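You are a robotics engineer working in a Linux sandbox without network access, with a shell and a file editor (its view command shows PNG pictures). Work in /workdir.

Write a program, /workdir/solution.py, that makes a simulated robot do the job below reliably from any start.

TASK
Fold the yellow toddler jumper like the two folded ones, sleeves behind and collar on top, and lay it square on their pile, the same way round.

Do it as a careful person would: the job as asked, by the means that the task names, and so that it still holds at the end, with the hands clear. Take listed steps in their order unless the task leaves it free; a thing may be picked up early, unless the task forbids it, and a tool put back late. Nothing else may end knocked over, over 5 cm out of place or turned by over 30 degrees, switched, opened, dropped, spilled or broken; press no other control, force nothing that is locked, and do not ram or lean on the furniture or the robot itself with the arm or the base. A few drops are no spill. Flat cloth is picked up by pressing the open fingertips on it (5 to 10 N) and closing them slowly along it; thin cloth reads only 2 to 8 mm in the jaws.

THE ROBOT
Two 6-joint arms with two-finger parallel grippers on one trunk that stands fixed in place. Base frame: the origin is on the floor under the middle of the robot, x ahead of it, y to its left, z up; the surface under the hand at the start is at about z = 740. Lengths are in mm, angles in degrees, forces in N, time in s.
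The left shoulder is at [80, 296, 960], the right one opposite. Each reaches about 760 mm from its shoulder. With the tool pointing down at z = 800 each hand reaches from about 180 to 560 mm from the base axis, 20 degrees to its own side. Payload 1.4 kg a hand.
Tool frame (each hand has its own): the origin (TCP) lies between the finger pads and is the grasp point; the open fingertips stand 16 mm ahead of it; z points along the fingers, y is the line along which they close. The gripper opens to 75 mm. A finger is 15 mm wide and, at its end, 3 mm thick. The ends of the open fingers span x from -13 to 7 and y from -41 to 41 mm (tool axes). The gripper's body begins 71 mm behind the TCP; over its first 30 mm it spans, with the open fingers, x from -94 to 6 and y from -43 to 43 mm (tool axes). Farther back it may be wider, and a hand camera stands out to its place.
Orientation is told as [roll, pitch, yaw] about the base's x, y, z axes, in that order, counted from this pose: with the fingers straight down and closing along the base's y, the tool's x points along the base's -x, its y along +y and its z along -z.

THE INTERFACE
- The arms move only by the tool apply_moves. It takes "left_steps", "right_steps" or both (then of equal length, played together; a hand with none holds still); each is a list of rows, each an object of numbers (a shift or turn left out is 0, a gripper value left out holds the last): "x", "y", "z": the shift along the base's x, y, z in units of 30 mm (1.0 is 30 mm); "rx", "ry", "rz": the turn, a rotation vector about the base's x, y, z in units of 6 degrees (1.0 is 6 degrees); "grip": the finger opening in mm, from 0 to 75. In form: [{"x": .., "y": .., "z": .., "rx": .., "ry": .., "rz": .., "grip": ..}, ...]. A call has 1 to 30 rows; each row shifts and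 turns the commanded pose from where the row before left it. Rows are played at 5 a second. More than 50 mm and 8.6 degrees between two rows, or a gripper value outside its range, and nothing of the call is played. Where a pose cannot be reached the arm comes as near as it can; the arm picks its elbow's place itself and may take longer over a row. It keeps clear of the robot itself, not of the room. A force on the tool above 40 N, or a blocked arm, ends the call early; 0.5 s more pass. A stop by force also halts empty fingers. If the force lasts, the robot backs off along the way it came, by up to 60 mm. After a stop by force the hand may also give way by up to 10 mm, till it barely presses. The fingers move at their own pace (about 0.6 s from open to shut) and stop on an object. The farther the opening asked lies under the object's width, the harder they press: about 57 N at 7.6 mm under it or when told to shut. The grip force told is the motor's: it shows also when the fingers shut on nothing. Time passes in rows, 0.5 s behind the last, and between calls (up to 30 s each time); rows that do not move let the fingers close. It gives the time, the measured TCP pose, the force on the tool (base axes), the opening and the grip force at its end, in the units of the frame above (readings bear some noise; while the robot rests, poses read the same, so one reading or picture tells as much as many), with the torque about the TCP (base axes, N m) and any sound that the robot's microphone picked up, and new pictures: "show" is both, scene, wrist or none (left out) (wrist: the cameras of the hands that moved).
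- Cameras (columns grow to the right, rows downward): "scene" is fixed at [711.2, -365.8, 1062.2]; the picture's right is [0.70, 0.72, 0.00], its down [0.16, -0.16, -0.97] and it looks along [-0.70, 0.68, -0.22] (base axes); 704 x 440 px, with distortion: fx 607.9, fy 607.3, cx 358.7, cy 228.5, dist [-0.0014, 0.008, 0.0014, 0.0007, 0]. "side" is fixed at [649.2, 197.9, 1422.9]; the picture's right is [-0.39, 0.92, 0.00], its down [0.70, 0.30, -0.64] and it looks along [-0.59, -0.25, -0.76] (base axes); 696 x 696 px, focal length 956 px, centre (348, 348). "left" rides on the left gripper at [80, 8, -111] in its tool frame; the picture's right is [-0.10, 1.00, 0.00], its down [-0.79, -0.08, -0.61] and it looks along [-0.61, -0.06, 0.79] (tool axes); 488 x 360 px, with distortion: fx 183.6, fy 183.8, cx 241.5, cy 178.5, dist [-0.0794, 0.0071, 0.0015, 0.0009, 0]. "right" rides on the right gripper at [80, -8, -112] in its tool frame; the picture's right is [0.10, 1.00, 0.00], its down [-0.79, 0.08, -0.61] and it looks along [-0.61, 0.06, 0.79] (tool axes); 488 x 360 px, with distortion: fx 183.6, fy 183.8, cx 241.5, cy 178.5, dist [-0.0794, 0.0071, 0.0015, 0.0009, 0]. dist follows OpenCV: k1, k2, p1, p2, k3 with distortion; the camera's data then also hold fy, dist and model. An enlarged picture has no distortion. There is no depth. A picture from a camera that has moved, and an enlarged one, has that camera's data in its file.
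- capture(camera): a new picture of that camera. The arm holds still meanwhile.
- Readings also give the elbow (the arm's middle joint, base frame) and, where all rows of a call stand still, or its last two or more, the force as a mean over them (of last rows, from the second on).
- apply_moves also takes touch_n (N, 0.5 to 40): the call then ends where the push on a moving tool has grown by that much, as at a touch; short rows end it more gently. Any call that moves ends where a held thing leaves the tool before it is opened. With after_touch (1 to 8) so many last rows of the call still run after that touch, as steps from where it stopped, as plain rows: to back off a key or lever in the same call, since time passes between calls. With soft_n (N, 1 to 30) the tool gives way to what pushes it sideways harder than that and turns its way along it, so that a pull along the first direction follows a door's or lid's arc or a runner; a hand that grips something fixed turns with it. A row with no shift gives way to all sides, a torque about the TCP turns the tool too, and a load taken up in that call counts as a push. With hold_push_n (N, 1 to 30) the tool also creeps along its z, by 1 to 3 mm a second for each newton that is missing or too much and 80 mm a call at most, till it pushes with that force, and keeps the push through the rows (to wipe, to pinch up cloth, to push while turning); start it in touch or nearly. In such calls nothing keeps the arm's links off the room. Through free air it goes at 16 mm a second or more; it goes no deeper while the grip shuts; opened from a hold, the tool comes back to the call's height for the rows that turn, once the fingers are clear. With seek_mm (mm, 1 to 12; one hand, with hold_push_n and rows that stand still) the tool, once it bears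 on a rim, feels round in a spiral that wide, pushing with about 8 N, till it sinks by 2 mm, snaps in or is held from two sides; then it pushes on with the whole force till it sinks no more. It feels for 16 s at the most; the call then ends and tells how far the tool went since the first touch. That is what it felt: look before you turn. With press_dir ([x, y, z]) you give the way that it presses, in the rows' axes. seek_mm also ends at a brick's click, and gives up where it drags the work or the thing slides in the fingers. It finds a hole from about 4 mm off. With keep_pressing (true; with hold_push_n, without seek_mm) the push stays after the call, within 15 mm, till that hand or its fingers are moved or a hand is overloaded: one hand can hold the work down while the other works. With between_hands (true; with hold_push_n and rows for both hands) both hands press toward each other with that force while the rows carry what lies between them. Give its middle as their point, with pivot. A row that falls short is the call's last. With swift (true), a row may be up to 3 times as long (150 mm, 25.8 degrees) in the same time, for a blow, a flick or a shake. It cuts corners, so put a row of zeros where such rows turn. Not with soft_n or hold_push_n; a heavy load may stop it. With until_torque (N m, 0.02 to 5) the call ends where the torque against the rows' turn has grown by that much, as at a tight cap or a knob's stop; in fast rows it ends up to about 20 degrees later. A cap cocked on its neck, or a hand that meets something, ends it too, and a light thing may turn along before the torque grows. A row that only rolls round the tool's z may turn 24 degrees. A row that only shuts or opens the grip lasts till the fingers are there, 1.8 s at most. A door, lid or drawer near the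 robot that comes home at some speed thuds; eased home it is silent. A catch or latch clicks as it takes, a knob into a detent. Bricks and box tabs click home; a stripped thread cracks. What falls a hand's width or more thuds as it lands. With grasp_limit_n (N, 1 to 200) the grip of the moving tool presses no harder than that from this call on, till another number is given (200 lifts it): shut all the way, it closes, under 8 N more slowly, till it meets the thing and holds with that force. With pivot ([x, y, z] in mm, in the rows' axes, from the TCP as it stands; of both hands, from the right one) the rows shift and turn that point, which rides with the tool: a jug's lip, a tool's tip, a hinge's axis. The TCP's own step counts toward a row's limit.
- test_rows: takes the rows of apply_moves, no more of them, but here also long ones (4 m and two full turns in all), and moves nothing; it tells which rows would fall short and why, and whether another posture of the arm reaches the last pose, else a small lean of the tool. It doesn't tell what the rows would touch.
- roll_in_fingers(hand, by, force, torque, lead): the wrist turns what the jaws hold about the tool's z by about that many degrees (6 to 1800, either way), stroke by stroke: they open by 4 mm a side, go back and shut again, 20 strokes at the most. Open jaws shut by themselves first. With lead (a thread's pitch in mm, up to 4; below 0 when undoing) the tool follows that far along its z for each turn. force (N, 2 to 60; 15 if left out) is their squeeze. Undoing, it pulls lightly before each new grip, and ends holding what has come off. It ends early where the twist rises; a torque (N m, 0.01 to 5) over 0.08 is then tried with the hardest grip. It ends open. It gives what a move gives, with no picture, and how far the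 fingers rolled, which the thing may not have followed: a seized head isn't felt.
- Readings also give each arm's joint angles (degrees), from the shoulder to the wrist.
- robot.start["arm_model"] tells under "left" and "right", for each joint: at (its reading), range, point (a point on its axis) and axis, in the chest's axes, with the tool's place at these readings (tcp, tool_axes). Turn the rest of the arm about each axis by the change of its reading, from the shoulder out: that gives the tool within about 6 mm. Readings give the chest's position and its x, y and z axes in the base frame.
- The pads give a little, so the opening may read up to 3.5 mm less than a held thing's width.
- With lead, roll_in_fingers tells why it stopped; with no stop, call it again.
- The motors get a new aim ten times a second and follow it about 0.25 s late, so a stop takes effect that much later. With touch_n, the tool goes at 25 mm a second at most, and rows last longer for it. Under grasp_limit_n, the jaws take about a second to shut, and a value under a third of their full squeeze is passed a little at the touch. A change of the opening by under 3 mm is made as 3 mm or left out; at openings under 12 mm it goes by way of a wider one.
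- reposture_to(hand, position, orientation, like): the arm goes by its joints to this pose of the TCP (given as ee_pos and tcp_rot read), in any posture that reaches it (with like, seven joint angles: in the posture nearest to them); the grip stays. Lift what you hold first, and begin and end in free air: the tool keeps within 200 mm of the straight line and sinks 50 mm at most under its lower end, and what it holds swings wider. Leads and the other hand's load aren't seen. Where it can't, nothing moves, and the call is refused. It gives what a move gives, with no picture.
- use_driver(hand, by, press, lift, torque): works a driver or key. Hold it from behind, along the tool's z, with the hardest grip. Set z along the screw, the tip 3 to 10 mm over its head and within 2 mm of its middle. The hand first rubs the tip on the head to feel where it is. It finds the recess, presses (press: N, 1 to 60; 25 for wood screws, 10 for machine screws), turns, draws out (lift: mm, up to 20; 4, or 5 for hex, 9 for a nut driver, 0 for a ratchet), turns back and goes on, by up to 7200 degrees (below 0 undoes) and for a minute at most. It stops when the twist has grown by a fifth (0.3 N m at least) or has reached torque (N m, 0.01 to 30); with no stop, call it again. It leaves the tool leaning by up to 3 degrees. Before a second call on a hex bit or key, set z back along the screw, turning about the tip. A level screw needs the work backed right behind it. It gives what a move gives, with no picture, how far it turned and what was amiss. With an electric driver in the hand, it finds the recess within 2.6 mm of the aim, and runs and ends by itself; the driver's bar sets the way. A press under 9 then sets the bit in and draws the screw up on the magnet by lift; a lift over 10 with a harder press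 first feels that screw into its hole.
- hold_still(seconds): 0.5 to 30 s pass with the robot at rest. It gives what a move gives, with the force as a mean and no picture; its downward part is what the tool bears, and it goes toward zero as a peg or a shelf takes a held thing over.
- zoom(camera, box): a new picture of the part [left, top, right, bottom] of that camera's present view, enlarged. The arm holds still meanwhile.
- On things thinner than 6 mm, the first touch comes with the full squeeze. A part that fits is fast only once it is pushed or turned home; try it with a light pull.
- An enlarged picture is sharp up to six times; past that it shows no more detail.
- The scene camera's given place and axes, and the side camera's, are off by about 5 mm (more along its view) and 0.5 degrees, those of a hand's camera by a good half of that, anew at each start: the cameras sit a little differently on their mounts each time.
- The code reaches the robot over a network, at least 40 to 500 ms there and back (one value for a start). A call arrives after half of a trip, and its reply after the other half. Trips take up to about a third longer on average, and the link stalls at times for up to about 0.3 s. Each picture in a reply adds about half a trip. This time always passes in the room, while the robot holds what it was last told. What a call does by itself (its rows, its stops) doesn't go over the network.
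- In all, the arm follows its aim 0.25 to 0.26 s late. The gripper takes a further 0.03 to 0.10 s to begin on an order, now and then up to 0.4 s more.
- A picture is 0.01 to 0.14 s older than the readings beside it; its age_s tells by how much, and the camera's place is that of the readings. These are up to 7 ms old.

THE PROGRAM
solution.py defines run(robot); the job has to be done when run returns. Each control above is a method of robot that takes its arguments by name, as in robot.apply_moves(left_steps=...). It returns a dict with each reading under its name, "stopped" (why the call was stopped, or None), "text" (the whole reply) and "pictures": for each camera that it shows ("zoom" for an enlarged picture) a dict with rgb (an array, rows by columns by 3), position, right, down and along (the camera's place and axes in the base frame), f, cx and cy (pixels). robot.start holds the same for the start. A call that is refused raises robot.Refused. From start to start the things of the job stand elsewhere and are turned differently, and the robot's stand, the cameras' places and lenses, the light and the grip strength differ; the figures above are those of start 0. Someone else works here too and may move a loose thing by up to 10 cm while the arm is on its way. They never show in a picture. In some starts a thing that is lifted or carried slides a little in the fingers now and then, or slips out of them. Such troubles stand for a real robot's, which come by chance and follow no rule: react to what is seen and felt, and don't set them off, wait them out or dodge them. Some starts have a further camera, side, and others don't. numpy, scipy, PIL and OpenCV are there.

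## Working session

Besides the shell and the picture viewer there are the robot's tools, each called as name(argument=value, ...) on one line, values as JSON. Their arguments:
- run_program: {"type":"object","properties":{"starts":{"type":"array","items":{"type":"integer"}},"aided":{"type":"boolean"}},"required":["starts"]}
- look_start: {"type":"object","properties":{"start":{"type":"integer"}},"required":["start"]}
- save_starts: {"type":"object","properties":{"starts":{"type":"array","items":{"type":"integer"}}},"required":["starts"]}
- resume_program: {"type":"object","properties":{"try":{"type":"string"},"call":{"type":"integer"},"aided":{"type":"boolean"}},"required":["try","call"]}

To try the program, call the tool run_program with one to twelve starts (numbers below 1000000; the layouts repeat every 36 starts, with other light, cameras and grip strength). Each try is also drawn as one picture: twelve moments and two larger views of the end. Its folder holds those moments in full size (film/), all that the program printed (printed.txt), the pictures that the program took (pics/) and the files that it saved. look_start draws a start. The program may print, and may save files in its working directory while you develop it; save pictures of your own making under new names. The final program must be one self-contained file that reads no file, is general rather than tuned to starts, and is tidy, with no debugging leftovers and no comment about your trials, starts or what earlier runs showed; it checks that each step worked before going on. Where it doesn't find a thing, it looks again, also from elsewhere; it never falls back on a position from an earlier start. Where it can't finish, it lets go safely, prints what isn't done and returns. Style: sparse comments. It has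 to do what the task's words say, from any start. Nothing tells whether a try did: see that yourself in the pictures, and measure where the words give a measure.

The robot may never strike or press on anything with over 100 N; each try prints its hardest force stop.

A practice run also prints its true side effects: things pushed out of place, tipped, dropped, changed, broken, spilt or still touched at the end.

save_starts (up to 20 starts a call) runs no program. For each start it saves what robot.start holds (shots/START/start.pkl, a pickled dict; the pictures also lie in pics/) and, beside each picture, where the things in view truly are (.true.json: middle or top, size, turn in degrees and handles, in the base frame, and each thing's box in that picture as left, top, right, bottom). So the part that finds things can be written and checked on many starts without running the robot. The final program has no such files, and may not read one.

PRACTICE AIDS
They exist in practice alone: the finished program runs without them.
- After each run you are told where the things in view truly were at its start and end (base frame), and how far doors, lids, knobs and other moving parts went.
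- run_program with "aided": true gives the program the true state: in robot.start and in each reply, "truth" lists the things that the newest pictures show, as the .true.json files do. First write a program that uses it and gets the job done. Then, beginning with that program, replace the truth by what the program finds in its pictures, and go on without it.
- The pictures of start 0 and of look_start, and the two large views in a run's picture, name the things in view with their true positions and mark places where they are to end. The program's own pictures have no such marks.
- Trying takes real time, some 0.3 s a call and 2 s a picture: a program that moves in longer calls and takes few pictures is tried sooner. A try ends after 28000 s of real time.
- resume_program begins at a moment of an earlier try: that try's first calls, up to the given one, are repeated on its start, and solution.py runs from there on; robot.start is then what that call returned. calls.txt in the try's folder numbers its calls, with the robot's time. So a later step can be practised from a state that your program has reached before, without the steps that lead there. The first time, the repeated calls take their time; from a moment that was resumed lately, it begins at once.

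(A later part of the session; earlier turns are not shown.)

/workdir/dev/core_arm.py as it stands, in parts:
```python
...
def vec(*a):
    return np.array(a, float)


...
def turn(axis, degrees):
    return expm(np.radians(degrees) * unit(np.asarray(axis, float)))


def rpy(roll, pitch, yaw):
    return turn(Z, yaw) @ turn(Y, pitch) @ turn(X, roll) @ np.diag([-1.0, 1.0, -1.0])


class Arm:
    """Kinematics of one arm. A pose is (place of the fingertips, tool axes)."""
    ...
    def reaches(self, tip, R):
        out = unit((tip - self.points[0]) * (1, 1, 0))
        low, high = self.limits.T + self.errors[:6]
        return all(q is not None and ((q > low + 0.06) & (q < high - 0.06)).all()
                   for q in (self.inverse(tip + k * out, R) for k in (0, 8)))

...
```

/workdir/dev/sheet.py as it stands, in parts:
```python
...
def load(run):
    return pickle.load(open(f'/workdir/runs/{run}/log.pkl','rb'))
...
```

```bash
cd /workdir/dev; cat job.py; cat devwrap.py vary.py
```

```text
FOLD = 92
STOP = None
FLIP = dict(half=116, twist=0, far=710, end=285, tilt=0, inset=13)
SIDES = dict(s=178, shift=-5, roll=20, top=52, last=12, repairs=1, limit=13)
PRE = dict(on=True, angle=27, top=(35, 135))
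HALF = dict(w=70, inset=12, over=13, drag=30, yaw=80)
CARRY = dict(depth=28, tilt=55)


def top_edge(w):
    """How far below the collar's top the shoulder line runs at this distance from the middle."""
    return np.interp(w, OUTLINE[:13, 1], OUTLINE[:13, 0])


def side_edge(s):
    return np.interp(s, OUTLINE[16:21, 0], OUTLINE[16:21, 1])


class Box:
    """The rectangle that fits a patch of the grid best; its frame starts in the middle of the near edge."""

    def __init__(self, mask):
        points = GRID[mask]
        corners = cv2.boxPoints(cv2.minAreaRect(points.astype(np.float32)))
        dx, dy = corners[1] - corners[0]
        yaw = (np.degrees(np.arctan2(dy, dx)) + 45) % 90 - 45
        rim = rim_of(mask)

        def misses(p):
            own = Lie(*p[:3]).own(rim)
            return softened(np.max(abs(own) - p[3:] / 2, axis=1), 3)
        p = least_squares(misses, np.r_[points.mean(0), yaw, 3.46 * Lie(0, 0, yaw).own(points).std(0)]).x
        self.middle, self.yaw, self.length, self.width = p[:2], p[2], p[3] + CELL, p[4] + CELL
        self.frame = Lie(*Lie(*p[:3]).at(-self.length / 2, 0)[:2], self.yaw)
        self.sticks_out = np.max(abs(Lie(*p[:3]).own(rim)) - p[3:] / 2)

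    def __str__(self):
        return 'middle %s yaw %.1f size %.0f x %.0f out %.0f' % (self.middle.round(), self.yaw, self.length, self.width, self.sticks_out)


class Job(Rig):
    def park(self, hand):
        return {hand: (vec(340, SIDE[hand] * 275, 910), rpy(0, 0, 0))}

    def survey(self, y):
        line = Lie(0, y, 0)
        stations = [pair(line, *a) for a in ((330, 125, 205), (470, 200, 190), (530, 115, 170, -10, 25))]
        return self.look(*stations[::1 if self.aim['left'][0][0] < 440 else -1])

    def find_jumper(self):
        views = self.survey(0)
        points = GRID[top_view(views, 'jumper', 2)]
        line = Lie(0, np.clip(points[:, 1].mean(), -50, 50), 0)
        views += self.look(*[pair(line, *a) for a in ((325, 125, 160, -30, 0), (280, 200, 100, 10, -30), (400, 200, 100, -30, 45),
                                                      (400, 170, 100, 0, 90), (540, 125, 150, -40, 90), (600, 120, 110, -40, 0))])
        points = GRID[top_view(views, 'jumper', 2)]
        lie = fit_lie(edge_points(views), Lie(*points.mean(0) + (185, 0), 180))
        lie, miss = calibrate(views, lie, list(self.arms.values()))
        note('jumper', lie.numbers.round(1), 'miss %.1f' % miss, [np.degrees(a.errors[:6]).round(1) for a in self.arms.values()])
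        return lie, views

    def find_pile(self, near):
        x, y = near
        views = self.look(*[{'right': (vec(x + dx, y + dy, TABLE + z), rpy(0, 0, yaw))} for dx, dy, z, yaw in ((-20, 20, 230, 0), (-50, 50, 150, -30))])
        box = Box(top_view(views, 'pile', 40))
        note('pile', box)
        return box

    def turn_over(self, lie, y):
        """Lifts the jumper by its shoulders and lays it down toward the robot, on its face."""
        w, twist, far, end, tilt = (FLIP[k] for k in ('half', 'twist', 'far', 'end', 'tilt'))
        s = top_edge(w) + FLIP['inset']
        for attempt in range(4):
            spots = pair(lie, s, w, 1, -38, 65)
            spots = {h: (p, self.arms[h].leaned(p, R, -Y)) for h, (p, R) in spots.items()}
            self.look(raised(spots, 70), grip=36)
            if self.pinch(spots, force=6 + attempt):
                break
            self.let_go(SIDE, 36, vec(0, 0, 30))
        else:
            raise Failed('the shoulders could not be picked up')
        x0, y0 = lie.at(s, 0)[:2]
        at = lambda x, k, height, yaw, pitch=-40, tilt=0: pair(Lie(0, y0 + k * (y - y0), 0), x, w, height, pitch, yaw, tilt)
        yaw = 65 + twist
        self.move(*[at(min(x0 + dx, far), 0, z, 65 + twist * min(1, z / 200)) for dx, z in ((25, 80), (90, 190), (130, 300), (130, 390))],
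                  step=35, lean=-Y, show=True)
        self.move(at(far - 20, 1, 395, yaw), at(far, 1, 385, yaw), step=35, lean=-Y)
        self.move(at(far, 1, 360, yaw), at(far - 40, 1, 325, yaw), at(far - 130, 1, 270, yaw), at(end + 160, 1, 175, yaw),
                  at(end + 80, 1, 85, 75 + twist / 2, -33, tilt / 2), step=25, lean=-Y, show=True)
        self.move(at(end + 20, 1, 30, 88, -25, tilt), at(end, 1, 12, 88, -25, tilt), step=25, lean=-Y, show=True)
        self.move(at(end - 1, 1, 13, 88, -25, tilt), grip=30, lean=-Y)
        self.move(at(end - 15, 1, 13, 88, -25, tilt), at(end - 32, 1, 22, 88, -25, tilt / 2), at(end - 25, 1, 80, 88, -25, 0), step=15, lean=-Y, show=True)
        return Lie(end - s, y, 0)

    def turn_in(self, lie, hand, s, edge, last):
        """Gathers the edge at (s, edge) and turns it over to the place last."""
        g, roll = SIDE[hand], SIDES['roll']

        def pose(place, height, roll=0):
            return {hand: (lie.at(place[0], g * place[1], height), turn(Z, lie.yaw) @ turn(X, g * roll) @ rpy(0, 0, 0))}
        spot = pose((s, edge - 11), 1)
        self.move({**self.park('left'), **self.park('right'), **raised(spot, 70)}, grip=32, lean=-Y)
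        for attempt in range(3):
            if self.pinch(spot, 32, 6 + attempt):
                break
            self.let_go([hand], 32, vec(0, 0, 15))
        note('turn in', hand, np.r_[s, edge, last].round(), self.state[hand + '_grip_width'], attempt)
        held = vec(s, edge - 27)
        middle, r = (held + last) / 2, (held - last) / 2
        rise = min(0.88 * np.linalg.norm(r), SIDES['top'] - 16)
        self.move(*[pose(middle + r * k * np.cos(np.radians(a)), 16 + rise * np.sin(np.radians(a)), roll * a / 180)
                    for a, k in ((25, 0.95), (55, 0.9), (90, 1), (125, 0.9), (155, 0.95), (180, 1))], step=18, lean=-Y)
        self.move(pose(last - (0, 2), 17, roll), grip=32, lean=-Y)
        self.move(pose(last - (0, 20), 20, roll), pose(last - (0, 40), 32, roll), pose(last - (0, 20), 90), pose((last[0], 120), 170), step=40, lean=-Y)

    def on_face(self):
        """The frame and the length of the jumper on its face, from its shoulders and its hem, and the cells it covers."""
        mask = top_view(self.survey(0), 'jumper', 5)
        rim, cells = rim_of(mask), GRID[mask]
        near, far = np.percentile(cells[:, 0], (0.1, 99.5))
        rim = rim[(rim[:, 0] < near + 32) | (rim[:, 0] > far - 25)]

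        def misses(p, scale):
            own = Lie(*p[:3]).own(rim)
            own[:, 0] -= (p[3] - 373) * (own[:, 0] > 200)
            return softened(Lie(0, 0, 0).beyond(own), scale)
        p = vec(near + 2, rim[rim[:, 0] < near + 20, 1].mean(), 0, far - near)
        for scale in (8, 3):
            p = least_squares(misses, p, args=(scale,), x_scale=(1, 1, 0.3, 1), max_nfev=25).x
        note('on face', p.round(1))
        return Lie(*p[:3]), p[3], mask

    def fold_sides(self):
        lie, length, mask = self.on_face()

        def edge(h, s):
            own = lie.own(GRID[mask])
            return (SIDE[h] * own[abs(own[:, 0] - s) < 7, 1]).max(initial=0)
        stations = np.arange(30, length - 10, 10)
        widths = lambda: note('widths', [[int(edge(h, s)) for s in (40, 100, 160, 200, 260, 310, 345)] for h in SIDE])
        widths()
        for h in SIDE:
            s = SIDES['s']
            e = edge(h, s)
            self.turn_in(lie, h, s, e, vec(s + SIDES['shift'], SIDES['last'] + 0.3 * (192 - e)))
        mask = top_view(self.survey(0), 'jumper', 8)
        widths()
        for repair in range(SIDES['repairs']):
            wide = [h for h in SIDE if max(edge(h, s) for s in stations) > FOLD + SIDES['limit']]
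            for h in wide:
                s = stations[np.argmax([edge(h, s) for s in stations])]
                e = edge(h, s)
                self.turn_in(lie, h, s, e, vec(s, e - 11 - 2 * (e - FOLD) + 12))
            if wide:
                mask = top_view(self.survey(0), 'jumper', 8)
                widths()
        return mask

    def fold_sleeves(self, lie):
        """Turns each sleeve over onto the front, so that it lies along the side."""
        angle = np.radians(PRE['angle'])
        across, spot = vec(-np.sin(angle), np.cos(angle)), vec(236, 355)
        r = (spot - PRE['top']) @ across - 14
        at = lambda place, height, tilt=0: pair(lie, *place, height, 0, PRE['angle'], tilt)
        self.move(at(spot, 90), grip=34)
        self.pinch(at(spot, 1), 34)
        middle = spot - (r + 14) * across
        self.move(*[at(middle + r * k * np.cos(np.radians(a)) * across, 14 + r * k * np.sin(np.radians(a)), min(a / 5, 20))
                    for a, k in ((25, 0.95), (55, 0.88), (90, 0.85), (125, 0.88), (155, 0.95), (180, 1))], step=30)
        self.move(at(middle - (r + 2) * across, 15, 20), grip=34)
        last = middle - (r + 12) * across
        self.move(at(last, 22, 20), at(last - (10, 0), 50, 20), at(last - (70, 0), 100), step=30)

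    def fold_in_half(self, mask):
        """Lays the shoulders on the hem, so that the collar comes up on top."""
        box = Box(mask)
        own = box.frame.own(GRID[mask])
        w = HALF['w']
        near = np.mean([own[abs(own[:, 1] - g * w) < 8, 0].min() for g in SIDE.values()])
        hem = np.median([own[abs(own[:, 1] - v) < 4, 0].max() for v in range(-60, 61, 10)])
        note('strip', box, 'near %.0f hem %.0f' % (near, hem))
        s0 = near + HALF['inset']
        s1 = hem - HALF['inset'] - top_edge(w) + HALF['over']
        spots = pair(box.frame, s0, w, 1, -33, 88)
        self.move(pair(box.frame, s0 + 40, 110, 120, -25, 70), grip=36)
        for attempt in range(3):
            if self.pinch(spots, force=7 + attempt):
                break
            self.let_go(SIDE, 36, vec(0, 0, 20))
        else:
            raise Failed('the shoulders could not be picked up')
        r, way = (s1 - s0) / 2, []
        for angle, k in ((25, 0.95), (55, 0.88), (90, 0.88), (125, 0.92), (155, 0.97), (180, 1)):
            u = angle / 180
            way.append(pair(box.frame, s0 + r - r * k * np.cos(np.radians(angle)), w, 8 + 20 * u + r * k * np.sin(np.radians(angle)),
                            -33 - 7 * u, 88 + (HALF['yaw'] - 88) * u))
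        self.move(*way, step=25, lean=-Y)
        self.let_go(SIDE, 30, vec(0, 25, 70))
        return box.frame.at(hem - 90, 0)[:2]

    def find_packet(self, near):
        line = Lie(0, near[1], 0)
        views = self.look(pair(line, near[0] - 10, 110, 220), pair(line, near[0] + 60, 110, 160, -15, 45))
        box = Box(top_view(views, 'jumper', 18))
        note('packet', box)
        return box

    def lay_on_pile(self, packet, pile):
        """Slides a finger under the fold, carries the jumper hanging from it and lays it on the pile."""
        arm, tilt, depth = self.arms['right'], CARRY['tilt'], CARRY['depth']
        skew = 22

        def at(frame, s, height, tilt, opening=0):
            R = turn(Z, frame.yaw + skew) @ turn(Y, -tilt) @ rpy(0, 0, -90)
            return frame.at(s, 0, height) + opening / 2 * R[:, 1] * np.sign(R[2, 1]), R
        right = lambda *a: {'right': at(*a)}
        f = packet.frame
        self.move({**self.park('left'), **right(f, -35, 110, tilt - 15, 75)}, grip=75)
        self.move(right(f, -20, 25, tilt, 75))
        self.play([({'right': arm.pressing(*at(f, -20, z, tilt, 75), -force * Z)}, 75)
                   for z, force in ((12, 0), (4, 0), (-1, 1), (-2, 3), (-2, 4))])
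        p, R = self.pose('right')
        floor = (p - 37.5 * R[:, 1] * np.sign(R[2, 1]))[2] - TABLE
        note('floor %.1f' % floor)
        self.play([(right(f, -20, floor + 5, tilt, 75), 75), (right(f, -19, floor + 5, tilt, 75), 75)])
        self.play([(right(f, s, floor + 4, tilt, 75), 75) for s in np.linspace(-14, depth, 8)], show=True)
        self.play([(right(f, depth, floor + 7 - w / 25, tilt, w), w) for w in (66, 57, 48, 39, 30, 21, 13, 0, 0)])
        note('clamp', self.state['right_grip_width'])
        self.move(right(f, depth + 10, 50, tilt), right(f, depth + 70, 140, tilt - 8), right(f, depth + 70, 250, 40), step=25, show=True)
        g = Lie(*Lie(*pile.middle, pile.yaw).at(-packet.length / 2, 0)[:2], pile.yaw)
        self.move(right(g, depth + 150, 260, 40), step=30, show=True)
        self.move(right(g, depth + 110, 190, 40), right(g, depth + 50, 120, 47), right(g, depth, 61, tilt), step=15, show=True)
        self.play([(right(g, depth - w / 5, 58, tilt, w), w) for w in (20, 40, 60)])
        self.move(right(g, depth - 50, 58, tilt, 60), step=10)
        self.move(right(g, depth - 45, 150, 20, 60))

    def check_pile(self, pile):
        x, y = pile.middle
        views = self.look(*[{'right': (vec(x + dx, y + dy, TABLE + z), rpy(0, 0, yaw))} for dx, dy, z, yaw in ((-50, 50, 170, -30), (-20, 20, 250, 0))])
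        box = Box(top_view(views, 'jumper', 68))
        note('on pile', box, 'off', (box.middle - pile.middle).round())

    def do(self):
        lie, views = self.find_jumper()
        pile = GRID[top_view(views, 'pile', 45)].mean(0)
        if PRE['on']:
            self.fold_sleeves(lie)
        self.turn_over(lie, 0)
        mask = self.fold_sides()
        if STOP == 'sides':
            return
        packet = self.find_packet(self.fold_in_half(mask))
        self.move(self.park('left'))
        pile = self.find_pile(pile)
        self.lay_on_pile(packet, pile)
        self.check_pile(pile)


import pickle, time, sys, traceback
SHOT_TAGS = ('turn_over', 'fold_in_half', 'lay_on_pile')
class Proxy:
    """Development only: records every call."""
    def __init__(s, robot):
        s.r, s.start, s.log, s.Refused = robot, robot.start, [], getattr(robot, 'Refused', Exception)
        s.f = open('log.txt', 'w'); s.t0 = time.time(); s.rig = None; s.notes = []
    def say(s, *a):
        print(*a, file=s.f, flush=True)
    def where(s):
        f, names = sys._getframe(), []
        while f:
            if isinstance(f.f_locals.get('self'), Rig) and f.f_code.co_name[0] != '<': names.append(f.f_code.co_name)
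            f = f.f_back
        return [n for n in names[::-1] if n not in ('do', 'play', 'move')] or ['do']
    def __getattr__(s, name):
        def call(**kw):
            path = s.where(); tag = '/'.join(path)
            if hasattr(s.r, 'fake'): s.r.path = path
            res = getattr(s.r, name)(**kw)
            s.log.append((tag, dict(res, job=dict(errors={h: a.errors.copy() for h, a in s.rig.arms.items()}, white=dict(s.rig.white), aim=dict(s.rig.aim), sent=dict(s.rig.sent))), {h: a.errors.copy() for h, a in s.rig.arms.items()}))
            s.say('#%d' % len(s.log), tag, name, 't=%s' % res.get('clock'), 'real %.0f' % (time.time() - s.t0), res.get('stopped') or '')
            if tag.endswith(('check_pile/look', 'find_packet/look')):
                for t in res.get('truth') or []:
                    if t['name'].startswith('yellow'): s.say('TRUTH', {k: t.get(k) for k in ('centre', 'corners', 'top_z', 'neck', 'lies_open')})
            if name == 'apply_moves':
                for h in SIDE:
                    if h + '_steps' in kw:
                        R = rpy(*res[h + '_tcp_rot']); p = np.array(res[h + '_ee_pos']) + R @ TIP
                        s.say('   ', h[0], len(kw[h + '_steps']), 'tip', p.round(1), res[h + '_tcp_rot'], 'err', (p - s.rig.sent[h][0]).round(1), 'F', res[h + '_ft_force'], 'w', res[h + '_grip_width'], res[h + '_grasp_force'])
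                for l in res['text'].split('\n'):
                    if not l.startswith(('clock', 'left_', 'right_', 'chest', 'left joints', 'right joints', 'stopped')): s.say('    |', l[:300])
                rows = kw.get('left_steps') or kw.get('right_steps')
                if path[-1] in SHOT_TAGS and 'grip' not in rows[0] and len(rows) > 3:
                    for cam in ('scene', 'side'):
                        try: s.capture(camera=cam)
                        except s.Refused: pass
            return res
        return call
    def save(s):
        pickle.dump((s.start, s.log), open('log.pkl', 'wb'))

def note(*a):
    PROXY.say('NOTE', *a)

SCENES = [[711, -366, 1062], [642, -620, 1166], [608, -524, 1111], [142, -741, 1112], [494, -621, 1182], [115, -643, 1067], [-109, -534, 1092], [719, -826, 1125], [384, -579, 1184], [41, -667, 1175], [154, -673, 1063], [551, -481, 1088], [687, -478, 1086], [463, -688, 1037], [-75, -1009, 1226], [298, -719, 1091], [764, 475, 1090], [732, 392, 1181], [-43, -678, 1039], [801, -473, 1170], [-16, -846, 1263], [794, 468, 1098], [762, 362, 1145], [410, -720, 1056], [204, -632, 1103], [35, -686, 1169], [202, -637, 1162], [-261, 385, 1167], [740, -450, 1052], [713, -528, 1061], [710, -488, 1026], [-132, -865, 1094], [337, -627, 1102], [248, -1030, 1124], [130, -706, 1064], [-43, -619, 1129]]
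RESUME = []
def run(robot):
    global PROXY
    PROXY = robot = Proxy(robot)
    saved = [d for d in RESUME if abs(d['clock'] - robot.start['clock']) < 0.05]
    if saved:
        d = saved[0]
        robot.start = dict(robot.start, arm_model=d['model'], **{'chest position': d['chest']})
        job = robot.rig = Job(robot)
        for h in SIDE:
            job.arms[h].errors = np.array(d['errors'][h]); job.white[h] = np.array(d['white'][h], np.float32)
            job.aim[h], job.sent[h] = tuple(map(np.array, d['aim'][h])), tuple(map(np.array, d['sent'][h]))
        work = lambda: experiment(job, d)
    else:
        job = robot.rig = Job(robot)
        x = np.array(robot.start['pictures']['scene']['position'])
        vary(int(np.argmin(np.linalg.norm(np.array(SCENES) - x, axis=1))))
        work = job.do
    try:
        work()
    except Exception as e:
        tb = traceback.extract_tb(e.__traceback__)
        note('FAILED', repr(e)[:150], [(t.name, t.lineno) for t in tb[1:]])
        print('FAILED', len(robot.log), repr(e)[:90], [t.name for t in tb[2:]])
    finally:
        robot.save()

def noted(d, word):
    import re
    line = [n for n in d['notes'] if n.startswith('NOTE ' + word)][-1]
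    v = [float(x) for x in re.findall(r'-?\d+\.?\d*', line)]
    box = Box.__new__(Box); box.middle, box.yaw, box.length, box.width = vec(*v[:2]), *v[2:5]
    box.frame = Lie(*Lie(*v[:3]).at(-box.length / 2, 0)[:2], box.yaw)
    return box

def vary(start):
    if start is None: return
    k = start % 12
    half, top, angle = ((122, (35, 135), 27), (122, (38, 143), 25), (128, (39, 146), 25), (119, (36, 138), 28))[k % 4]
    FLIP.update(half=half); PRE.update(top=top, angle=angle)
    SIDES.update(last=(16, 8, 12)[k // 4])
    HALF.update(over=(13, 5, 13)[k % 3], w=(70, 70, 62)[k % 3])
    note('variant', half, top, angle, SIDES['last'], HALF)
```

```bash
cd /workdir/dev; cat x4.py xtail.py t12.py res.sh fakeres.py state.py; cat look.py tv.py
```

```text
SHOT_TAGS = ('carry',)
V = dict(tilt=8, bite=35, opening=56, force=5, skew=29, w=52, touch=165, hang=40, end=30, held=33, drop=14)
VS = {}
def carry(self, packet, pile):
    arm, tilt, bite, skew, wide = self.arms['right'], V['tilt'], V['bite'], V['skew'], V['opening']

    def at(frame, s, height, tilt, opening=0):
        """The far finger's tip at (s, height)."""
        R = turn(Z, frame.yaw) @ turn(Y, -tilt) @ turn(X, skew) @ rpy(0, 0, -90)
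        return frame.at(s, V['w'], height) - opening / 2 * R[:, 1] * np.sign(R[0, 1]), R
    right = lambda *a: {'right': at(*a)}
    f = packet.frame
    self.move({**self.park('left'), **right(f, bite, 120, tilt + 15, wide)}, grip=wide, lean=-Y)
    self.move(right(f, bite, 55, tilt, wide), lean=-Y, show=True)
    press = lambda z, share, w: ({'right': arm.pressing(*at(f, bite, z, tilt, w), -share * V['force'] * Z)}, w)
    self.play([press(z, k, wide) for z, k in ((42, 0), (32, 0), (23, 0.1), (16, 0.3), (13, 0.6), (12, 1), (12, 1))], show=True)
    self.play([press(12, 1, w) for w in np.linspace(wide, 30, 5)[1:]], show=True)
    with suppress(Dropped):
        self.play([press(12, 1, w) for w in (24, 18, 13, 0, 0, 0)], show=True)
    note('clamp', self.state['right_grip_width'])
    hang, held, end, s = V['hang'], V['held'], V['end'], V['touch']
    self.move(right(f, bite + 5, 45, 20), right(f, bite + 40, 120, 35), right(f, bite + 50, 235, hang), step=25, lean=-Y, show=True)
    g = Lie(*Lie(*pile.middle, pile.yaw).at(-packet.length / 2, 0)[:2], pile.yaw)
    self.move(right(g, s + 5, 235, hang), step=30, lean=-Y, show=True)
    self.move(right(g, s, 205, hang), right(g, s - 15, 180, hang), right(g, (s + held) / 2 - 5, 128, hang), step=15, lean=-Y, show=True)
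    self.move(right(g, held + 15, 88, end), right(g, held, 51 + V['drop'], end), step=15, show=True)
    self.play([(right(g, held, 51 + V['drop'] + w * np.sin(np.radians(end)), end, w), w) for w in (18, 30, 45, 60)], show=True)
    self.move(right(g, held, 130, end, 60), step=15)
    self.move(right(g, held, 190, end, 60), lean=-Y)
Job.carry = carry
def check_pile(self, pile):
    x, y = pile.middle
    views = self.look(*[{'right': (vec(x + dx, y + dy, TABLE + z), rpy(0, 0, yaw))} for dx, dy, z, yaw in ((-10, 20, 250, 0), (70, 20, 190, -20))], grip=75)
    box = Box(top_view(views, 'jumper', 68))
    note('on pile', box, 'off', (box.middle - pile.middle).round())
Job.check_pile = check_pile

def experiment(job, d):
    V.update(VS.get(d['run'], {})); note(d['run'], V)
    job.carry(noted(d, 'packet'), noted(d, 'pile'))
    job.check_pile(noted(d, 'pile'))
def check_pile(self, pile):
    x, y = pile.middle
    views = self.look(*[{'right': (vec(x + dx, y + dy, TABLE + z), rpy(0, 0, yaw))} for dx, dy, z, yaw in ((-10, 20, 250, 0), (70, 20, 190, -20))], grip=75)
    box = Box(top_view(views, 'jumper', 68))
    note('on pile', box, 'off', (box.middle - pile.middle).round())
Job.check_pile = check_pile

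def experiment(job, d):
    V.update(VS.get(d['run'], {})); note(d['run'], V)
    job.carry(noted(d, 'packet'), noted(d, 'pile'))
    job.check_pile(noted(d, 'pile'))
import pickle
exec(open('core_arm.py').read())
st=pickle.load(open('/workdir/shots/0/start.pkl','rb'))
arm=Arm(st['arm_model']['right'],np.array(st['chest position']))
def R_of(skew,tilt,cam=-90): return turn(Y,-tilt)@turn(X,skew)@rpy(0,0,cam)
for p in [(430,52,745),(465,52,745),(465,65,745),(500,52,870),(500,52,955),(480,-100,955),(390,-402,990),(490,-402,990),(390,-552,990),(490,-552,990),(440,-552,920),(245,-402,800),(245,-552,800),(345,-402,800),(345,-552,800),(215,-402,900),(215,-552,900)]:
    out=[]
    for skew in (20,25,30):
        ok=[s for s in range(-20,76,5) if arm.reaches(vec(*p),R_of(skew,s))]
        out.append(f'skew {skew}: tilt {ok[0]}..{ok[-1]}' if ok else f'{skew}:-')
    print(p,out)
#!/bin/sh
# res.sh EXPFILE "python line" state...
cd /workdir/dev; e=$1; line=$2; shift 2
cat core_arm.py core_eye.py core_rig.py job.py devwrap.py vary.py $e > ../solution.py
echo "false, true, null = False, True, None" >> ../solution.py; echo "$line" >> ../solution.py
for s in "$@"; do echo "RESUME.append($(cat states/$s.json))" >> ../solution.py; done
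"""dry run of the resume build"""
import sys,re,json
a=sys.argv[1:]; sys.argv=sys.argv[:1]
exec(open('/workdir/dev/fake.py').read())
for name in a:
    d=json.load(open(f'/workdir/dev/states/{name}.json')); g={}; exec(src,g); i=int(d['run'].split('start')[1])%36; f=Fake(i,g)
    for h in f.arms:
        f.R[h]=np.array(d['sent'][h][1]); f.p[h]=np.array(d['sent'][h][0])-f.R[h]@g['TIP']; f.w[h]=0
    f.start=dict(f.start,clock=d['clock']); print(name); g['run'](f); print('  time',round(f.t),'calls',f.n); os.system('grep NOTE log.txt')
"""state.py RUN CALL [SRC] -> states/RUN_CALL.json : what the Job knows after that call"""
import sys,pickle,json,os,numpy as np
from sheet import load
run,N=sys.argv[1],int(sys.argv[2]); st,log=load(run)
class Done(BaseException): pass
def dump(job):
    l=lambda a:np.round(np.asarray(a,float),6).tolist()
    txt=[x for x in open(f'/workdir/runs/{run}/log.txt').read().split(f'#{N+1} ')[0].split('\n') if x.startswith('NOTE')]
    json.dump(dict(clock=log[N-1][1]['clock'],run=run,model=st['arm_model'],chest=l(st['chest position']),errors={h:l(a) for h,a in job['errors'].items()},
      white={h:l(w) for h,w in job['white'].items()},aim={h:[l(x) for x in p] for h,p in job['aim'].items()},sent={h:[l(x) for x in p] for h,p in job['sent'].items()},notes=txt),
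      open(f'/workdir/dev/states/{run}_{N}.json','w'),default=lambda a:np.asarray(a).tolist())
os.makedirs('states',exist_ok=True)
if 'job' in log[N-1][1]: dump(log[N-1][1]['job']); sys.exit()
g={}; exec(open(sys.argv[3]).read(),g); os.chdir('/tmp')
class Mock:
    start=st; n=0
    class Refused(Exception): pass
    def __getattr__(s,name):
        if name=='fake': raise AttributeError
        def call(**k):
            if name=='capture' and (s.n>=len(log) or 'clock' in log[s.n][1] or k['camera'] not in log[s.n][1]['pictures']): raise s.Refused
            s.n+=1
            if s.n==N:
                j=g['PROXY'].rig; dump(dict(errors={h:a.errors for h,a in j.arms.items()},white=j.white,aim=j.aim,sent=j.sent))
                for h in j.sent: print(h,j.sent[h][0].round(1),log[N-1][1][h+'_ee_pos'])
                raise Done
            return log[s.n-1][1]
        return call
try: g['run'](Mock())
except Done: pass
import sys
from sheet import *
def get(run,tag,cams):
    return [(i,cam,r['pictures'][cam]) for i,(t,r,c) in enumerate(load(run)[1],1) if t==tag for cam in cams if cam in r.get('pictures',{})]
if __name__=='__main__':
    n,starts,tags,cams,H=sys.argv[1],sys.argv[2].split(','),sys.argv[3].split(','),sys.argv[4].split(','),int(sys.argv[5])
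    ims=[]
    for s in starts:
        log=load(f'{n}_start{s}')[1]
        for i,(t,r,c) in enumerate(log,1):
            if t in tags:
                for cam in cams:
                    if cam in r.get('pictures',{}):
                        a=bright(r['pictures'][cam]['rgb'],150)
                        if cam in('left','right'): a=a[::-1,::-1]
                        ims.append(label(fit(a,H),f'{s} #{i} {t} {cam[:2]}'))
    tile(ims,int(sys.argv[6]) if len(sys.argv)>6 else 1960)
"""tv.py RUN starts tag[:index] halfwidth scale [height] -> calibrated ortho mosaics of runs of consecutive look calls"""
import sys,pickle,glob
from sheet import tile,label,load,bright,fit
exec(open('core_arm.py').read()+open('core_eye.py').read())
def groups(run):
    st,log=load(run); out=[]; prev=None
    for i,(t,r,e) in enumerate(log,1):
        if t.endswith('look') and r.get('pictures'):
            if prev!=(t,i-1): out.append((t,i,[]))
            out[-1][2].append((r,e)); prev=(t,i)
    return st,out
def ortho(st,items,height,half,scale,xr=(170,690),yc=None,overlay=True):
    arms={h:Arm(st['arm_model'][h],np.array(st['chest position'])) for h in SIDE}; white={}; views=[]
    acc=np.zeros(GRID.shape[:2]+(3,)); best=np.zeros(GRID.shape[:2])
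    for r,e in items:
        for h in SIDE:
            if h in r['pictures']:
                arms[h].errors=e[h]; v=View(r,h,arms[h],white); views.append((v,r['pictures'][h]['rgb']/white[h]*190))
    m=top_view([v for v,_ in views],'jumper',height)
    P=GRID[m] if m.any() else GRID.reshape(-1,2)
    yc=(P[:,1].min()+P[:,1].max())/2 if yc is None else yc
    if xr is None: c=(P[:,0].min()+P[:,0].max())/2; xr=(c-half,c+half)
    xs=np.arange(xr[1],xr[0],-scale); ys=np.arange(yc+half,yc-half,-scale)
    G=globals()['GRID']; globals()['GRID']=np.stack(np.meshgrid(xs,ys,indexing='ij'),-1)
    acc=np.zeros(GRID.shape[:2]+(3,)); best=np.zeros(GRID.shape[:2])
    for v,rgb in views:
        seen,steep=v.sample(np.dstack([rgb,v.known|ndimage.binary_closing(v.known,iterations=4)]),TABLE+height); w=(seen[...,3]>0.99)*steep
        k=w>best; acc[k]=seen[...,:3][k]; best=np.maximum(best,w)
    globals()['GRID']=G
    a=np.clip(acc,0,255).astype(np.uint8)
    for x in range(100,900,100):
        i=int((xr[1]-x)/scale); cv2.line(a,(0,i),(12,i),(0,90,255),1); cv2.putText(a,str(x),(14,i+4),0,0.4,(0,90,255),1)
    for y in range(-900,900,100):
        j=int((yc+half-y)/scale); cv2.line(a,(j,0),(j,12),(0,90,255),1); cv2.putText(a,str(y),(j+2,22),0,0.4,(0,90,255),1)
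    if overlay:
        for x,y in rim_of(m)[::3]: cv2.circle(a,(int((yc+half-y)/scale),int((xr[1]-x)/scale)),0,(255,0,0),-1)
    return a
if __name__=='__main__':
    n,starts,tags=sys.argv[1],sys.argv[2].split(','),sys.argv[3].split(',')
    half,scale=float(sys.argv[4]),float(sys.argv[5]); height=float(sys.argv[6]) if len(sys.argv)>6 else 5
    ims=[]
    for s in starts:
        st,gs=groups(f'{n}_start{s}')
        for tag in tags:
            tag,_,k=tag.partition(':'); sel=[g for g in gs if tag in g[0]]
            if k: sel=sel[int(k):][:1]
            for t,i,items in sel:
                small=any(w in t for w in('packet','pile'))
                ims.append(label(ortho(st,items,68 if 'check_pile' in t else 18 if 'packet' in t else height,half,scale,None if small else (170,690)),f'{s} #{i} {t.split("/")[0]}'))
    tile(ims,1990)
```

View /workdir/start0/pics/000_side.png

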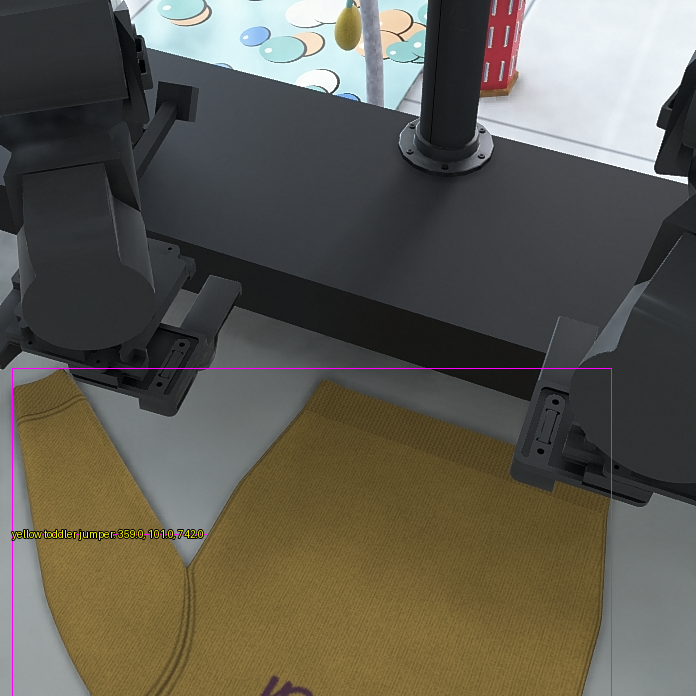

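View /workdir/start0/pics/000_scene.png

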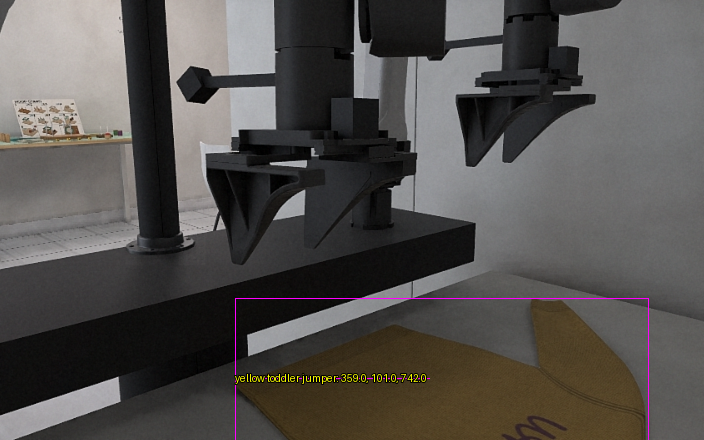

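```bash
cd /workdir/dev; python3 tv.py 018 21,22,23,18,15,17 find_packet,check_pile 150 0.92; grep "NOTE" ../runs/018_start21/log.txt; cat ../shots/0/*/000_side.true.json 2>/dev/null | head -50; ls ../shots/0 ../shots/0/pics
```

```text
NOTE variant 122 (38, 143) 25 12 {'w': 70, 'inset': 12, 'over': 13, 'drag': 30, 'yaw': 80}
NOTE jumper [646.1  55.5 180.5] miss 1.1 [array([-0.2,  0.3, -0.6,  2. ,  0.9,  1.8]), array([ 1. , -0.5, -0. , -0.3,  0.6, -2. ])]
NOTE on face [241.1   2.2  -1.4 359.4]
NOTE widths [[161, 176, 200, 202, 176, 159, 126], [155, 169, 180, 189, 173, 156, 143]]
NOTE turn in left [178. 205. 173.   8.] 3.9 0
NOTE turn in right [178. 184. 173.  14.] 3.7 0
NOTE widths [[101, 100, 96, 99, 100, 101, 102], [99, 93, 92, 93, 99, 108, 97]]
NOTE turn in right [310. 108. 310.  77.] 4.6 0
NOTE widths [[101, 100, 98, 101, 98, 101, 100], [99, 95, 96, 97, 97, 92, 91]]
NOTE strip middle [422.  -1.] yaw -0.8 size 358 x 196 out 11 near 3 hem 358
NOTE packet middle [513.  -4.] yaw -1.9 size 169 x 209 out 10
NOTE pile middle [ 401. -449.] yaw 1.2 size 171 x 172 out 3
NOTE floor 0.5
NOTE clamp 6.4
NOTE on pile middle [ 407. -446.] yaw 4.6 size 142 x 190 out 18 off [6. 2.]
{"time_s": 0.0, "things": [{"name": "yellow toddler jumper", "centre": [359.0, 101.0, 742.0], "corners": [[257.0, -253.0, 742.0], [443.0, -146.0, 741.0], [444.0, 347.0, 741.0], [259.0, 455.0, 742.0]], "top_z": 750.0, "own_corners": [[259.0, 454.0, 746.0], [257.0, -252.0, 746.0], [500.0, -64.0, 741.0], [501.0, 265.0, 741.0]], "lies_open": 1.0, "neck": [542.0, 100.0, 742.0], "box": [12, 368, 611, 696]}, {"name": "folded toddler jumper", "centre": [302.0, -454.0, 778.0], "size": [184.0, 183.0, 26.0], "yaw": -89.0, "tilt": 0, "foot_top_z": [766.0, 791.0]}, {"name": "folded toddler jumper", "centre": [296.0, -447.0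, 753.0], "size": [184.0, 183.0, 26.0], "yaw": -91.0, "tilt": 0, "foot_top_z": [739.0, 767.0]}]}../shots/0:
pics
start.pkl

../shots/0/pics:
000_left.json
000_left.png
000_left.true.json
000_right.json
000_right.png
000_right.true.json
000_scene.json
000_scene.png
000_scene.true.json
000_side.json
000_side.png
000_side.true.json
```

View /workdir/v/a.png

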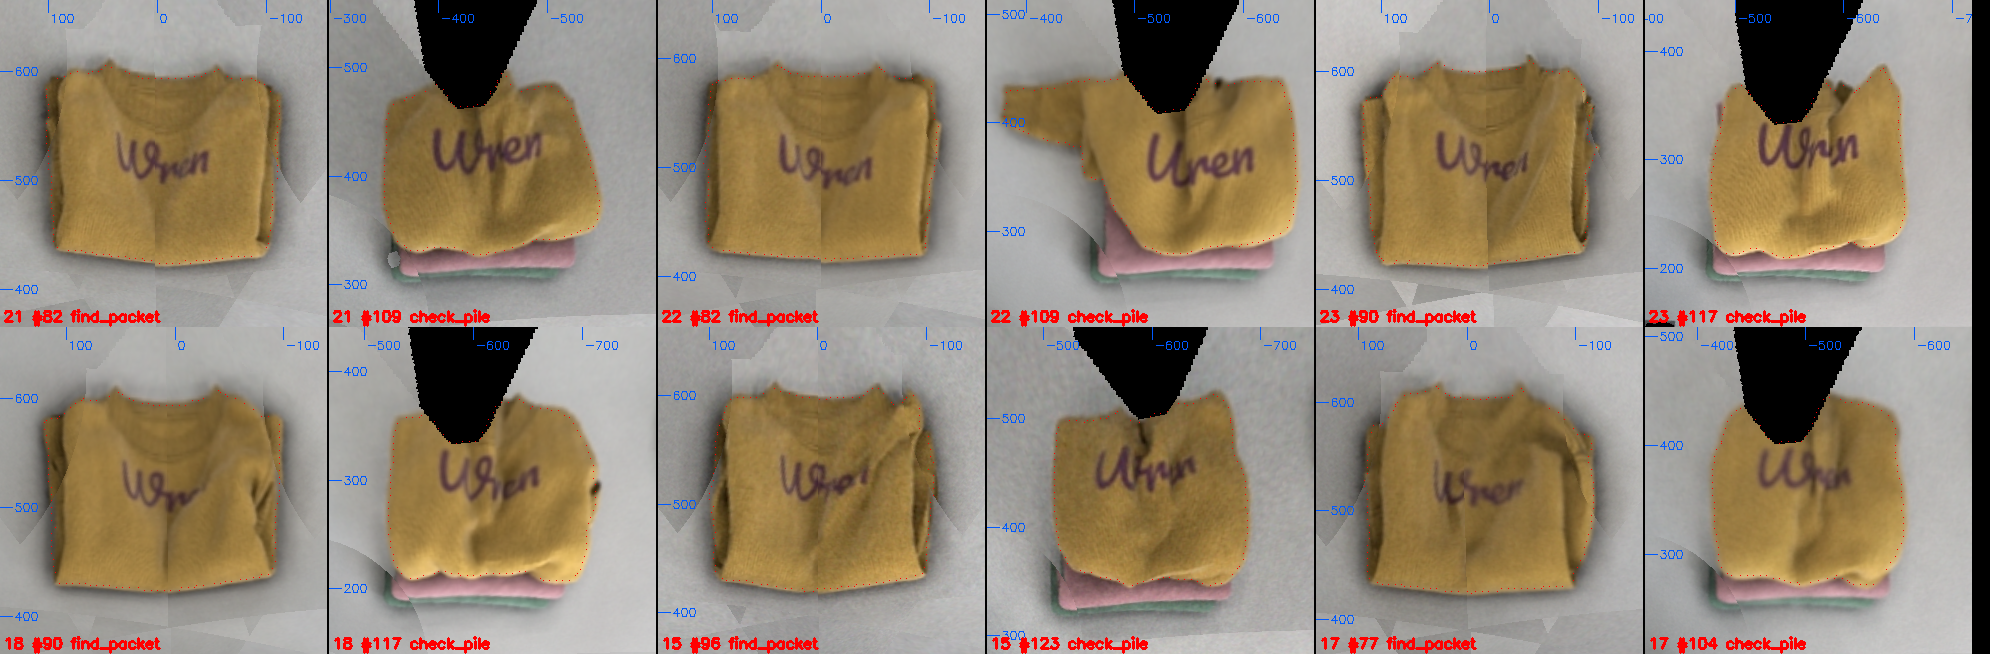

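```bash
cd /workdir/dev; cat > t14.py <<'E'
import pickle
exec(open('core_arm.py').read())
st=pickle.load(open('/workdir/shots/0/start.pkl','rb'))
arm=Arm(st['arm_model']['right'],np.array(st['chest position']))
print(np.degrees(arm.limits).round(), arm.links, arm.wrist.round())
def R_of(skew,tilt,g,yaw=0): return turn(Z,yaw)@turn(Y,-tilt)@turn(X,g*skew)@rpy(0,0,-90*g)
def rng(p,g,skew=29,yaw=0):
    ok=[s for s in range(-30,86,5) if arm.reaches(vec(*p),R_of(skew,s,g,yaw))]
    return f'{ok[0]:3d}..{ok[-1]:3d}' if ok else '   -    '
for g in (1,-1):
    print('camera', 'left' if g>0 else 'right')
    for y in (0,-40,-60,-80,-100):
        print('packet y',y,[ (x,yaw,rng((x,y+g*52,745),g,yaw=yaw)) for x in (440,470) for yaw in (0,8,15)])
    for px in (302,402):
        for py in (-454,-604):
            print('pile',px,py,[(s,z,rng((px-92+s,py+g*52,z),g)) for s,z in ((30,800),(100,880),(165,960))])
E
python3 t14.py; cat fake.py | head -80
```

```text
[[-148.  173.]
 [ -88.  118.]
 [   2.  175.]
 [ -88.   88.]
 [   2.  178.]
 [-118.  118.]] [264.0287295  252.27802124  73.90918945] [ -41.   -0. -182.]
camera left
packet y 0 [(440, 0, ' 50.. 65'), (440, 8, '-20.. 70'), (440, 15, '-15.. 70'), (470, 0, ' 50.. 70'), (470, 8, '-15.. 70'), (470, 15, '-10.. 75')]
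packet y -40 [(440, 0, ' 45.. 65'), (440, 8, '-25.. 65'), (440, 15, '-20.. 65'), (470, 0, ' 35.. 65'), (470, 8, '-20.. 70'), (470, 15, '-10.. 70')]
packet y -60 [(440, 0, '-30.. 60'), (440, 8, '-25.. 65'), (440, 15, '-20.. 65'), (470, 0, '-25.. 65'), (470, 8, '-20.. 65'), (470, 15, '-15.. 70')]
packet y -80 [(440, 0, '-30.. 60'), (440, 8, '-25.. 60'), (440, 15, '-20.. 65'), (470, 0, '-25.. 65'), (470, 8, '-20.. 65'), (470, 15, '-15.. 70')]
packet y -100 [(440, 0, '-30.. 60'), (440, 8, '-25.. 60'), (440, 15, '-20.. 65'), (470, 0, '-25.. 65'), (470, 8, '-20.. 65'), (470, 15, '-15.. 70')]
pile 302 -454 [(30, 800, '-30.. 85'), (100, 880, '-15.. 80'), (165, 960, ' 10.. 85')]
pile 302 -604 [(30, 800, '-10.. 70'), (100, 880, ' 20.. 70'), (165, 960, ' 45.. 80')]
pile 402 -454 [(30, 800, '-25.. 80'), (100, 880, '  0.. 85'), (165, 960, ' 15.. 85')]
pile 402 -604 [(30, 800, '  5.. 80'), (100, 880, ' 25.. 80'), (165, 960, ' 45.. 85')]
camera right
packet y 0 [(440, 0, ' 15.. 85'), (440, 8, ' 10.. 85'), (440, 15, '  5.. 85'), (470, 0, ' 25.. 85'), (470, 8, ' 15.. 85'), (470, 15, ' 10.. 85')]
packet y -40 [(440, 0, '  5.. 85'), (440, 8, '  0.. 85'), (440, 15, ' -5.. 80'), (470, 0, ' 10.. 85'), (470, 8, '  5.. 85'), (470, 15, '  0.. 80')]
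packet y -60 [(440, 0, '  0.. 85'), (440, 8, ' -5.. 85'), (440, 15, '-10.. 80'), (470, 0, '  5.. 85'), (470, 8, '  0.. 85'), (470, 15, ' -5.. 80')]
packet y -80 [(440, 0, '  0.. 85'), (440, 8, ' -5.. 80'), (440, 15, '-10.. 75'), (470, 0, '  5.. 85'), (470, 8, '  0.. 80'), (470, 15, ' -5.. 80')]
packet y -100 [(440, 0, ' -5.. 85'), (440, 8, '-10.. 80'), (440, 15, '-15.. 75'), (470, 0, '  0.. 85'), (470, 8, ' -5.. 80'), (470, 15, '-10.. 75')]
pile 302 -454 [(30, 800, '-30..-20'), (100, 880, '-30.. 45'), (165, 960, '-20.. 85')]
pile 302 -604 [(30, 800, '   -    '), (100, 880, ' 70.. 75'), (165, 960, ' 60.. 85')]
pile 402 -454 [(30, 800, '-30.. 50'), (100, 880, '-25.. 70'), (165, 960, ' -5.. 85')]
pile 402 -604 [(30, 800, ' 65.. 65'), (100, 880, ' 55.. 80'), (165, 960, ' 50.. 85')]
import sys, pickle, os, json, glob, numpy as np, cv2
os.chdir('/tmp')
src=open(os.environ.get('SRC','/workdir/solution.py')).read()
PILES={2:(352,-454),4:(352,-554),7:(352,-454),12:(402,-454),30:(302,-554),33:(352,-554)}
class Fake:
    fake=True
    class Refused(Exception): pass
    def __init__(s,i,g):
        s.g=g; st=s.start=pickle.load(open(f'/workdir/shots/{i}/start.pkl','rb')); s.path=['']
        s.pile=PILES.get(i)
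        for f in glob.glob(f'/workdir/shots/{i}/pics/*.true.json'):
            for t in json.load(open(f))['things']:
                if 'neck' in t: neck=t['neck']
                elif t['name'].startswith('folded') and t['centre'][2]>770: s.pile=t['centre'][:2]
        s.lie=g['Lie'](neck[0]+5,neck[1],180); s.half=g['OUTLINE']; s.z=742
        s.arms={h:g['Arm'](st['arm_model'][h],np.array(st['chest position'])) for h in g['SIDE']}
        s.p={h:np.array(st[h+'_ee_pos'],float) for h in s.arms}; s.R={h:g['rpy'](*st[h+'_tcp_rot']) for h in s.arms}; s.w={h:75 for h in s.arms}
        s.mount={}
        for h in s.arms:
            pic=st['pictures'][h]; s.mount[h]=(s.R[h].T@(pic['position']-s.p[h]),s.R[h].T@np.c_[pic['right'],pic['down'],pic['along']])
        s.t=0; s.n=0
    def render(s,h):
        pic=dict(s.start['pictures'][h]); c=s.p[h]+s.R[h]@s.mount[h][0]; A=s.R[h]@s.mount[h][1]
        pic.update(position=c,right=A[:,0],down=A[:,1],along=A[:,2])
        K=np.array([[pic['f'],0,pic['cx']],[0,pic['fy'],pic['cy']],[0,0,1]])
        if not hasattr(s,'rays'+h):
            uv=np.stack(np.meshgrid(np.arange(488.),np.arange(360.)),-1).reshape(-1,1,2)
            u=cv2.undistortPointsIter(uv,K,pic['dist'],None,None,(3,30,1e-6))[:,0]; setattr(s,'rays'+h,np.c_[u,np.ones(len(u))].reshape(360,488,3))
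        d=getattr(s,'rays'+h)@A.T; img=np.full((360,488,3),130,np.uint8)
        def paint(poly,z,col):
            m=np.zeros((2000,1000),np.uint8); cv2.fillPoly(m,[np.round(poly+(0,1000)).astype(np.int32)],1)
            P=c+d*((z-c[2])/np.minimum(d[...,2:],-1e-3))
            img[cv2.remap(m,P[...,0].astype(np.float32),(P[...,1]+1000).astype(np.float32),cv2.INTER_NEAREST)>0]=col
        paint(np.array(s.pile)+np.array([(-92,-92),(92,-92),(92,92),(-92,92)]),785,(115,86,88))
        own=np.vstack([s.half,s.half[::-1]*(1,-1)]); paint(s.lie.origin+own@s.lie.axes,s.z,(91,73,35))
        pic['rgb']=img; return pic
    def apply_moves(s,show=None,**k):
        g=s.g; out=dict(s.start,stopped=None,text='',pictures={}); s.n+=1
        n=max(len(k.get(h+'_steps') or []) for h in s.arms); track={}
        for h in s.arms:
            rows=k.get(h+'_steps') or []
            assert len(rows)<=30
            track[h]=[] if rows else [s.shape(h)]*n
            for r in rows:
                dp=np.array([r.get(a,0) for a in 'xyz'])*30; dr=np.array([r.get(a,0) for a in ('rx','ry','rz')])*6
                assert np.linalg.norm(dp)<=50 and np.linalg.norm(dr)<=8.6
                s.p[h]=s.p[h]+dp; s.R[h]=g['expm'](np.radians(dr))@s.R[h]
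                q=s.arms[h].inverse(s.p[h]+s.R[h]@g['TIP'],s.R[h])
                if q is None or (q<s.arms[h].limits[:,0]).any() or (q>s.arms[h].limits[:,1]).any(): print('  unreachable',s.path,h,s.p[h].round())
                cam=s.p[h]+s.R[h]@s.mount[h][0]
                if cam[2]<775+min(0,(s.p[h]+s.R[h]@g['TIP'])[2]-742) or (cam[2]<865 and cam[0]<200 and abs(cam[1])<400): print('  camera low',s.path,h,cam.round())
                track[h].append(s.shape(h))
                if 'grip' in r:
                    if s.w[h]==0 and r['grip']>0 and s.p[h][2]<850: s.released(h)
                    s.w[h]=r['grip']
            q=s.arms[h].inverse(s.p[h]+s.R[h]@g['TIP'],s.R[h])
            out[h+'_ee_pos']=s.p[h]+(0,0,max(0,740-min((s.p[h]+s.R[h]@(g['TIP']+(0,e*s.w[h]/2,0)))[2] for e in (-1,1)))); out[h+'_tcp_rot']=g['Rotation'].from_matrix(s.R[h]@np.diag([-1.,1,-1])).as_euler('xyz',degrees=True).round(3).tolist()
            if q is not None: out[h+'_joint angles']=np.insert(np.degrees(q),2,0)
            out[h+'_grip_width']=max(s.w[h],4)
            if show and rows: out['pictures'][h]=s.render(h)
        gap=min(np.min(np.linalg.norm(a[:,None,:3]-b[None,:,:3],axis=2)-a[:,None,3]-b[None,:,3]) for a,b in zip(track['left'],track['right']))
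        if gap<75: print('  hands close %.0f'%gap,s.path,s.p['left'].round(),s.p['right'].round())
        s.t+=0.2*max(len(k.get(h+'_steps') or []) for h in s.arms)+0.8; out['clock']=round(s.t,1)
        s.last=out; return out
    def shape(s,h):
        g=s.g; p,R=s.p[h],s.R[h]
        own=[(0,0,0,12),(-15,0,-35,25)]+[(x,y,-86,17) for x in (-78,-45,-10) for y in (-28,0,28)]+[(0,0,-125,35),(0,0,-165,38),(80,0,-111,24),(40,0,-125,12)]
        out=[np.r_[p+R@np.array(o[:3]),o[3]] for o in own]
        q=s.arms[h].inverse(p+R@g['TIP'],R)
        if q is not None:
            pts=s.arms[h].forward(q)[2]; w=p+R@g['TIP']+R@s.arms[h].wrist
            for a,b in ((pts[1],pts[2]),(pts[2],pts[3]),(pts[3],w)): out+=[np.r_[a+(b-a)*t,38] for t in np.linspace(0,1,7)]
        return np.array(out)
    def released(s,h):
        g=s.g; O=g['OUTLINE']; p=s.p[h]+s.R[h]@g['TIP']; rect=lambda a:np.array([(0,0),(0,92),(a,92),(a,0)],float)
        if 'turn_over' in s.path and h=='right':
            s.lie=g['Lie'](p[0]-50,(s.p['left'][1]+s.p['right'][1])/2,0); s.half=np.vstack([O[:6],[(80,185),(200,215),(350,210),(350,160),(230,152)],O[19:]])
        if 'fold_sleeves' in s.path and h=='right': s.half=np.vstack([O[:5],[(35,135),(190,198),(200,160),(248,152)],O[19:]])
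        if ('turn_in' in s.path and p[0]<450 or 'sleeve_across' in s.path) and h=='right': s.half=np.vstack([O[:4],[(25,92),(374,92),(374,0)]]); s.z=750
        if 'fold_in_half' in s.path and h=='right': s.lie=g['Lie'](*s.lie.at(200,0)[:2],0); s.half=rect(178); s.z=758
```

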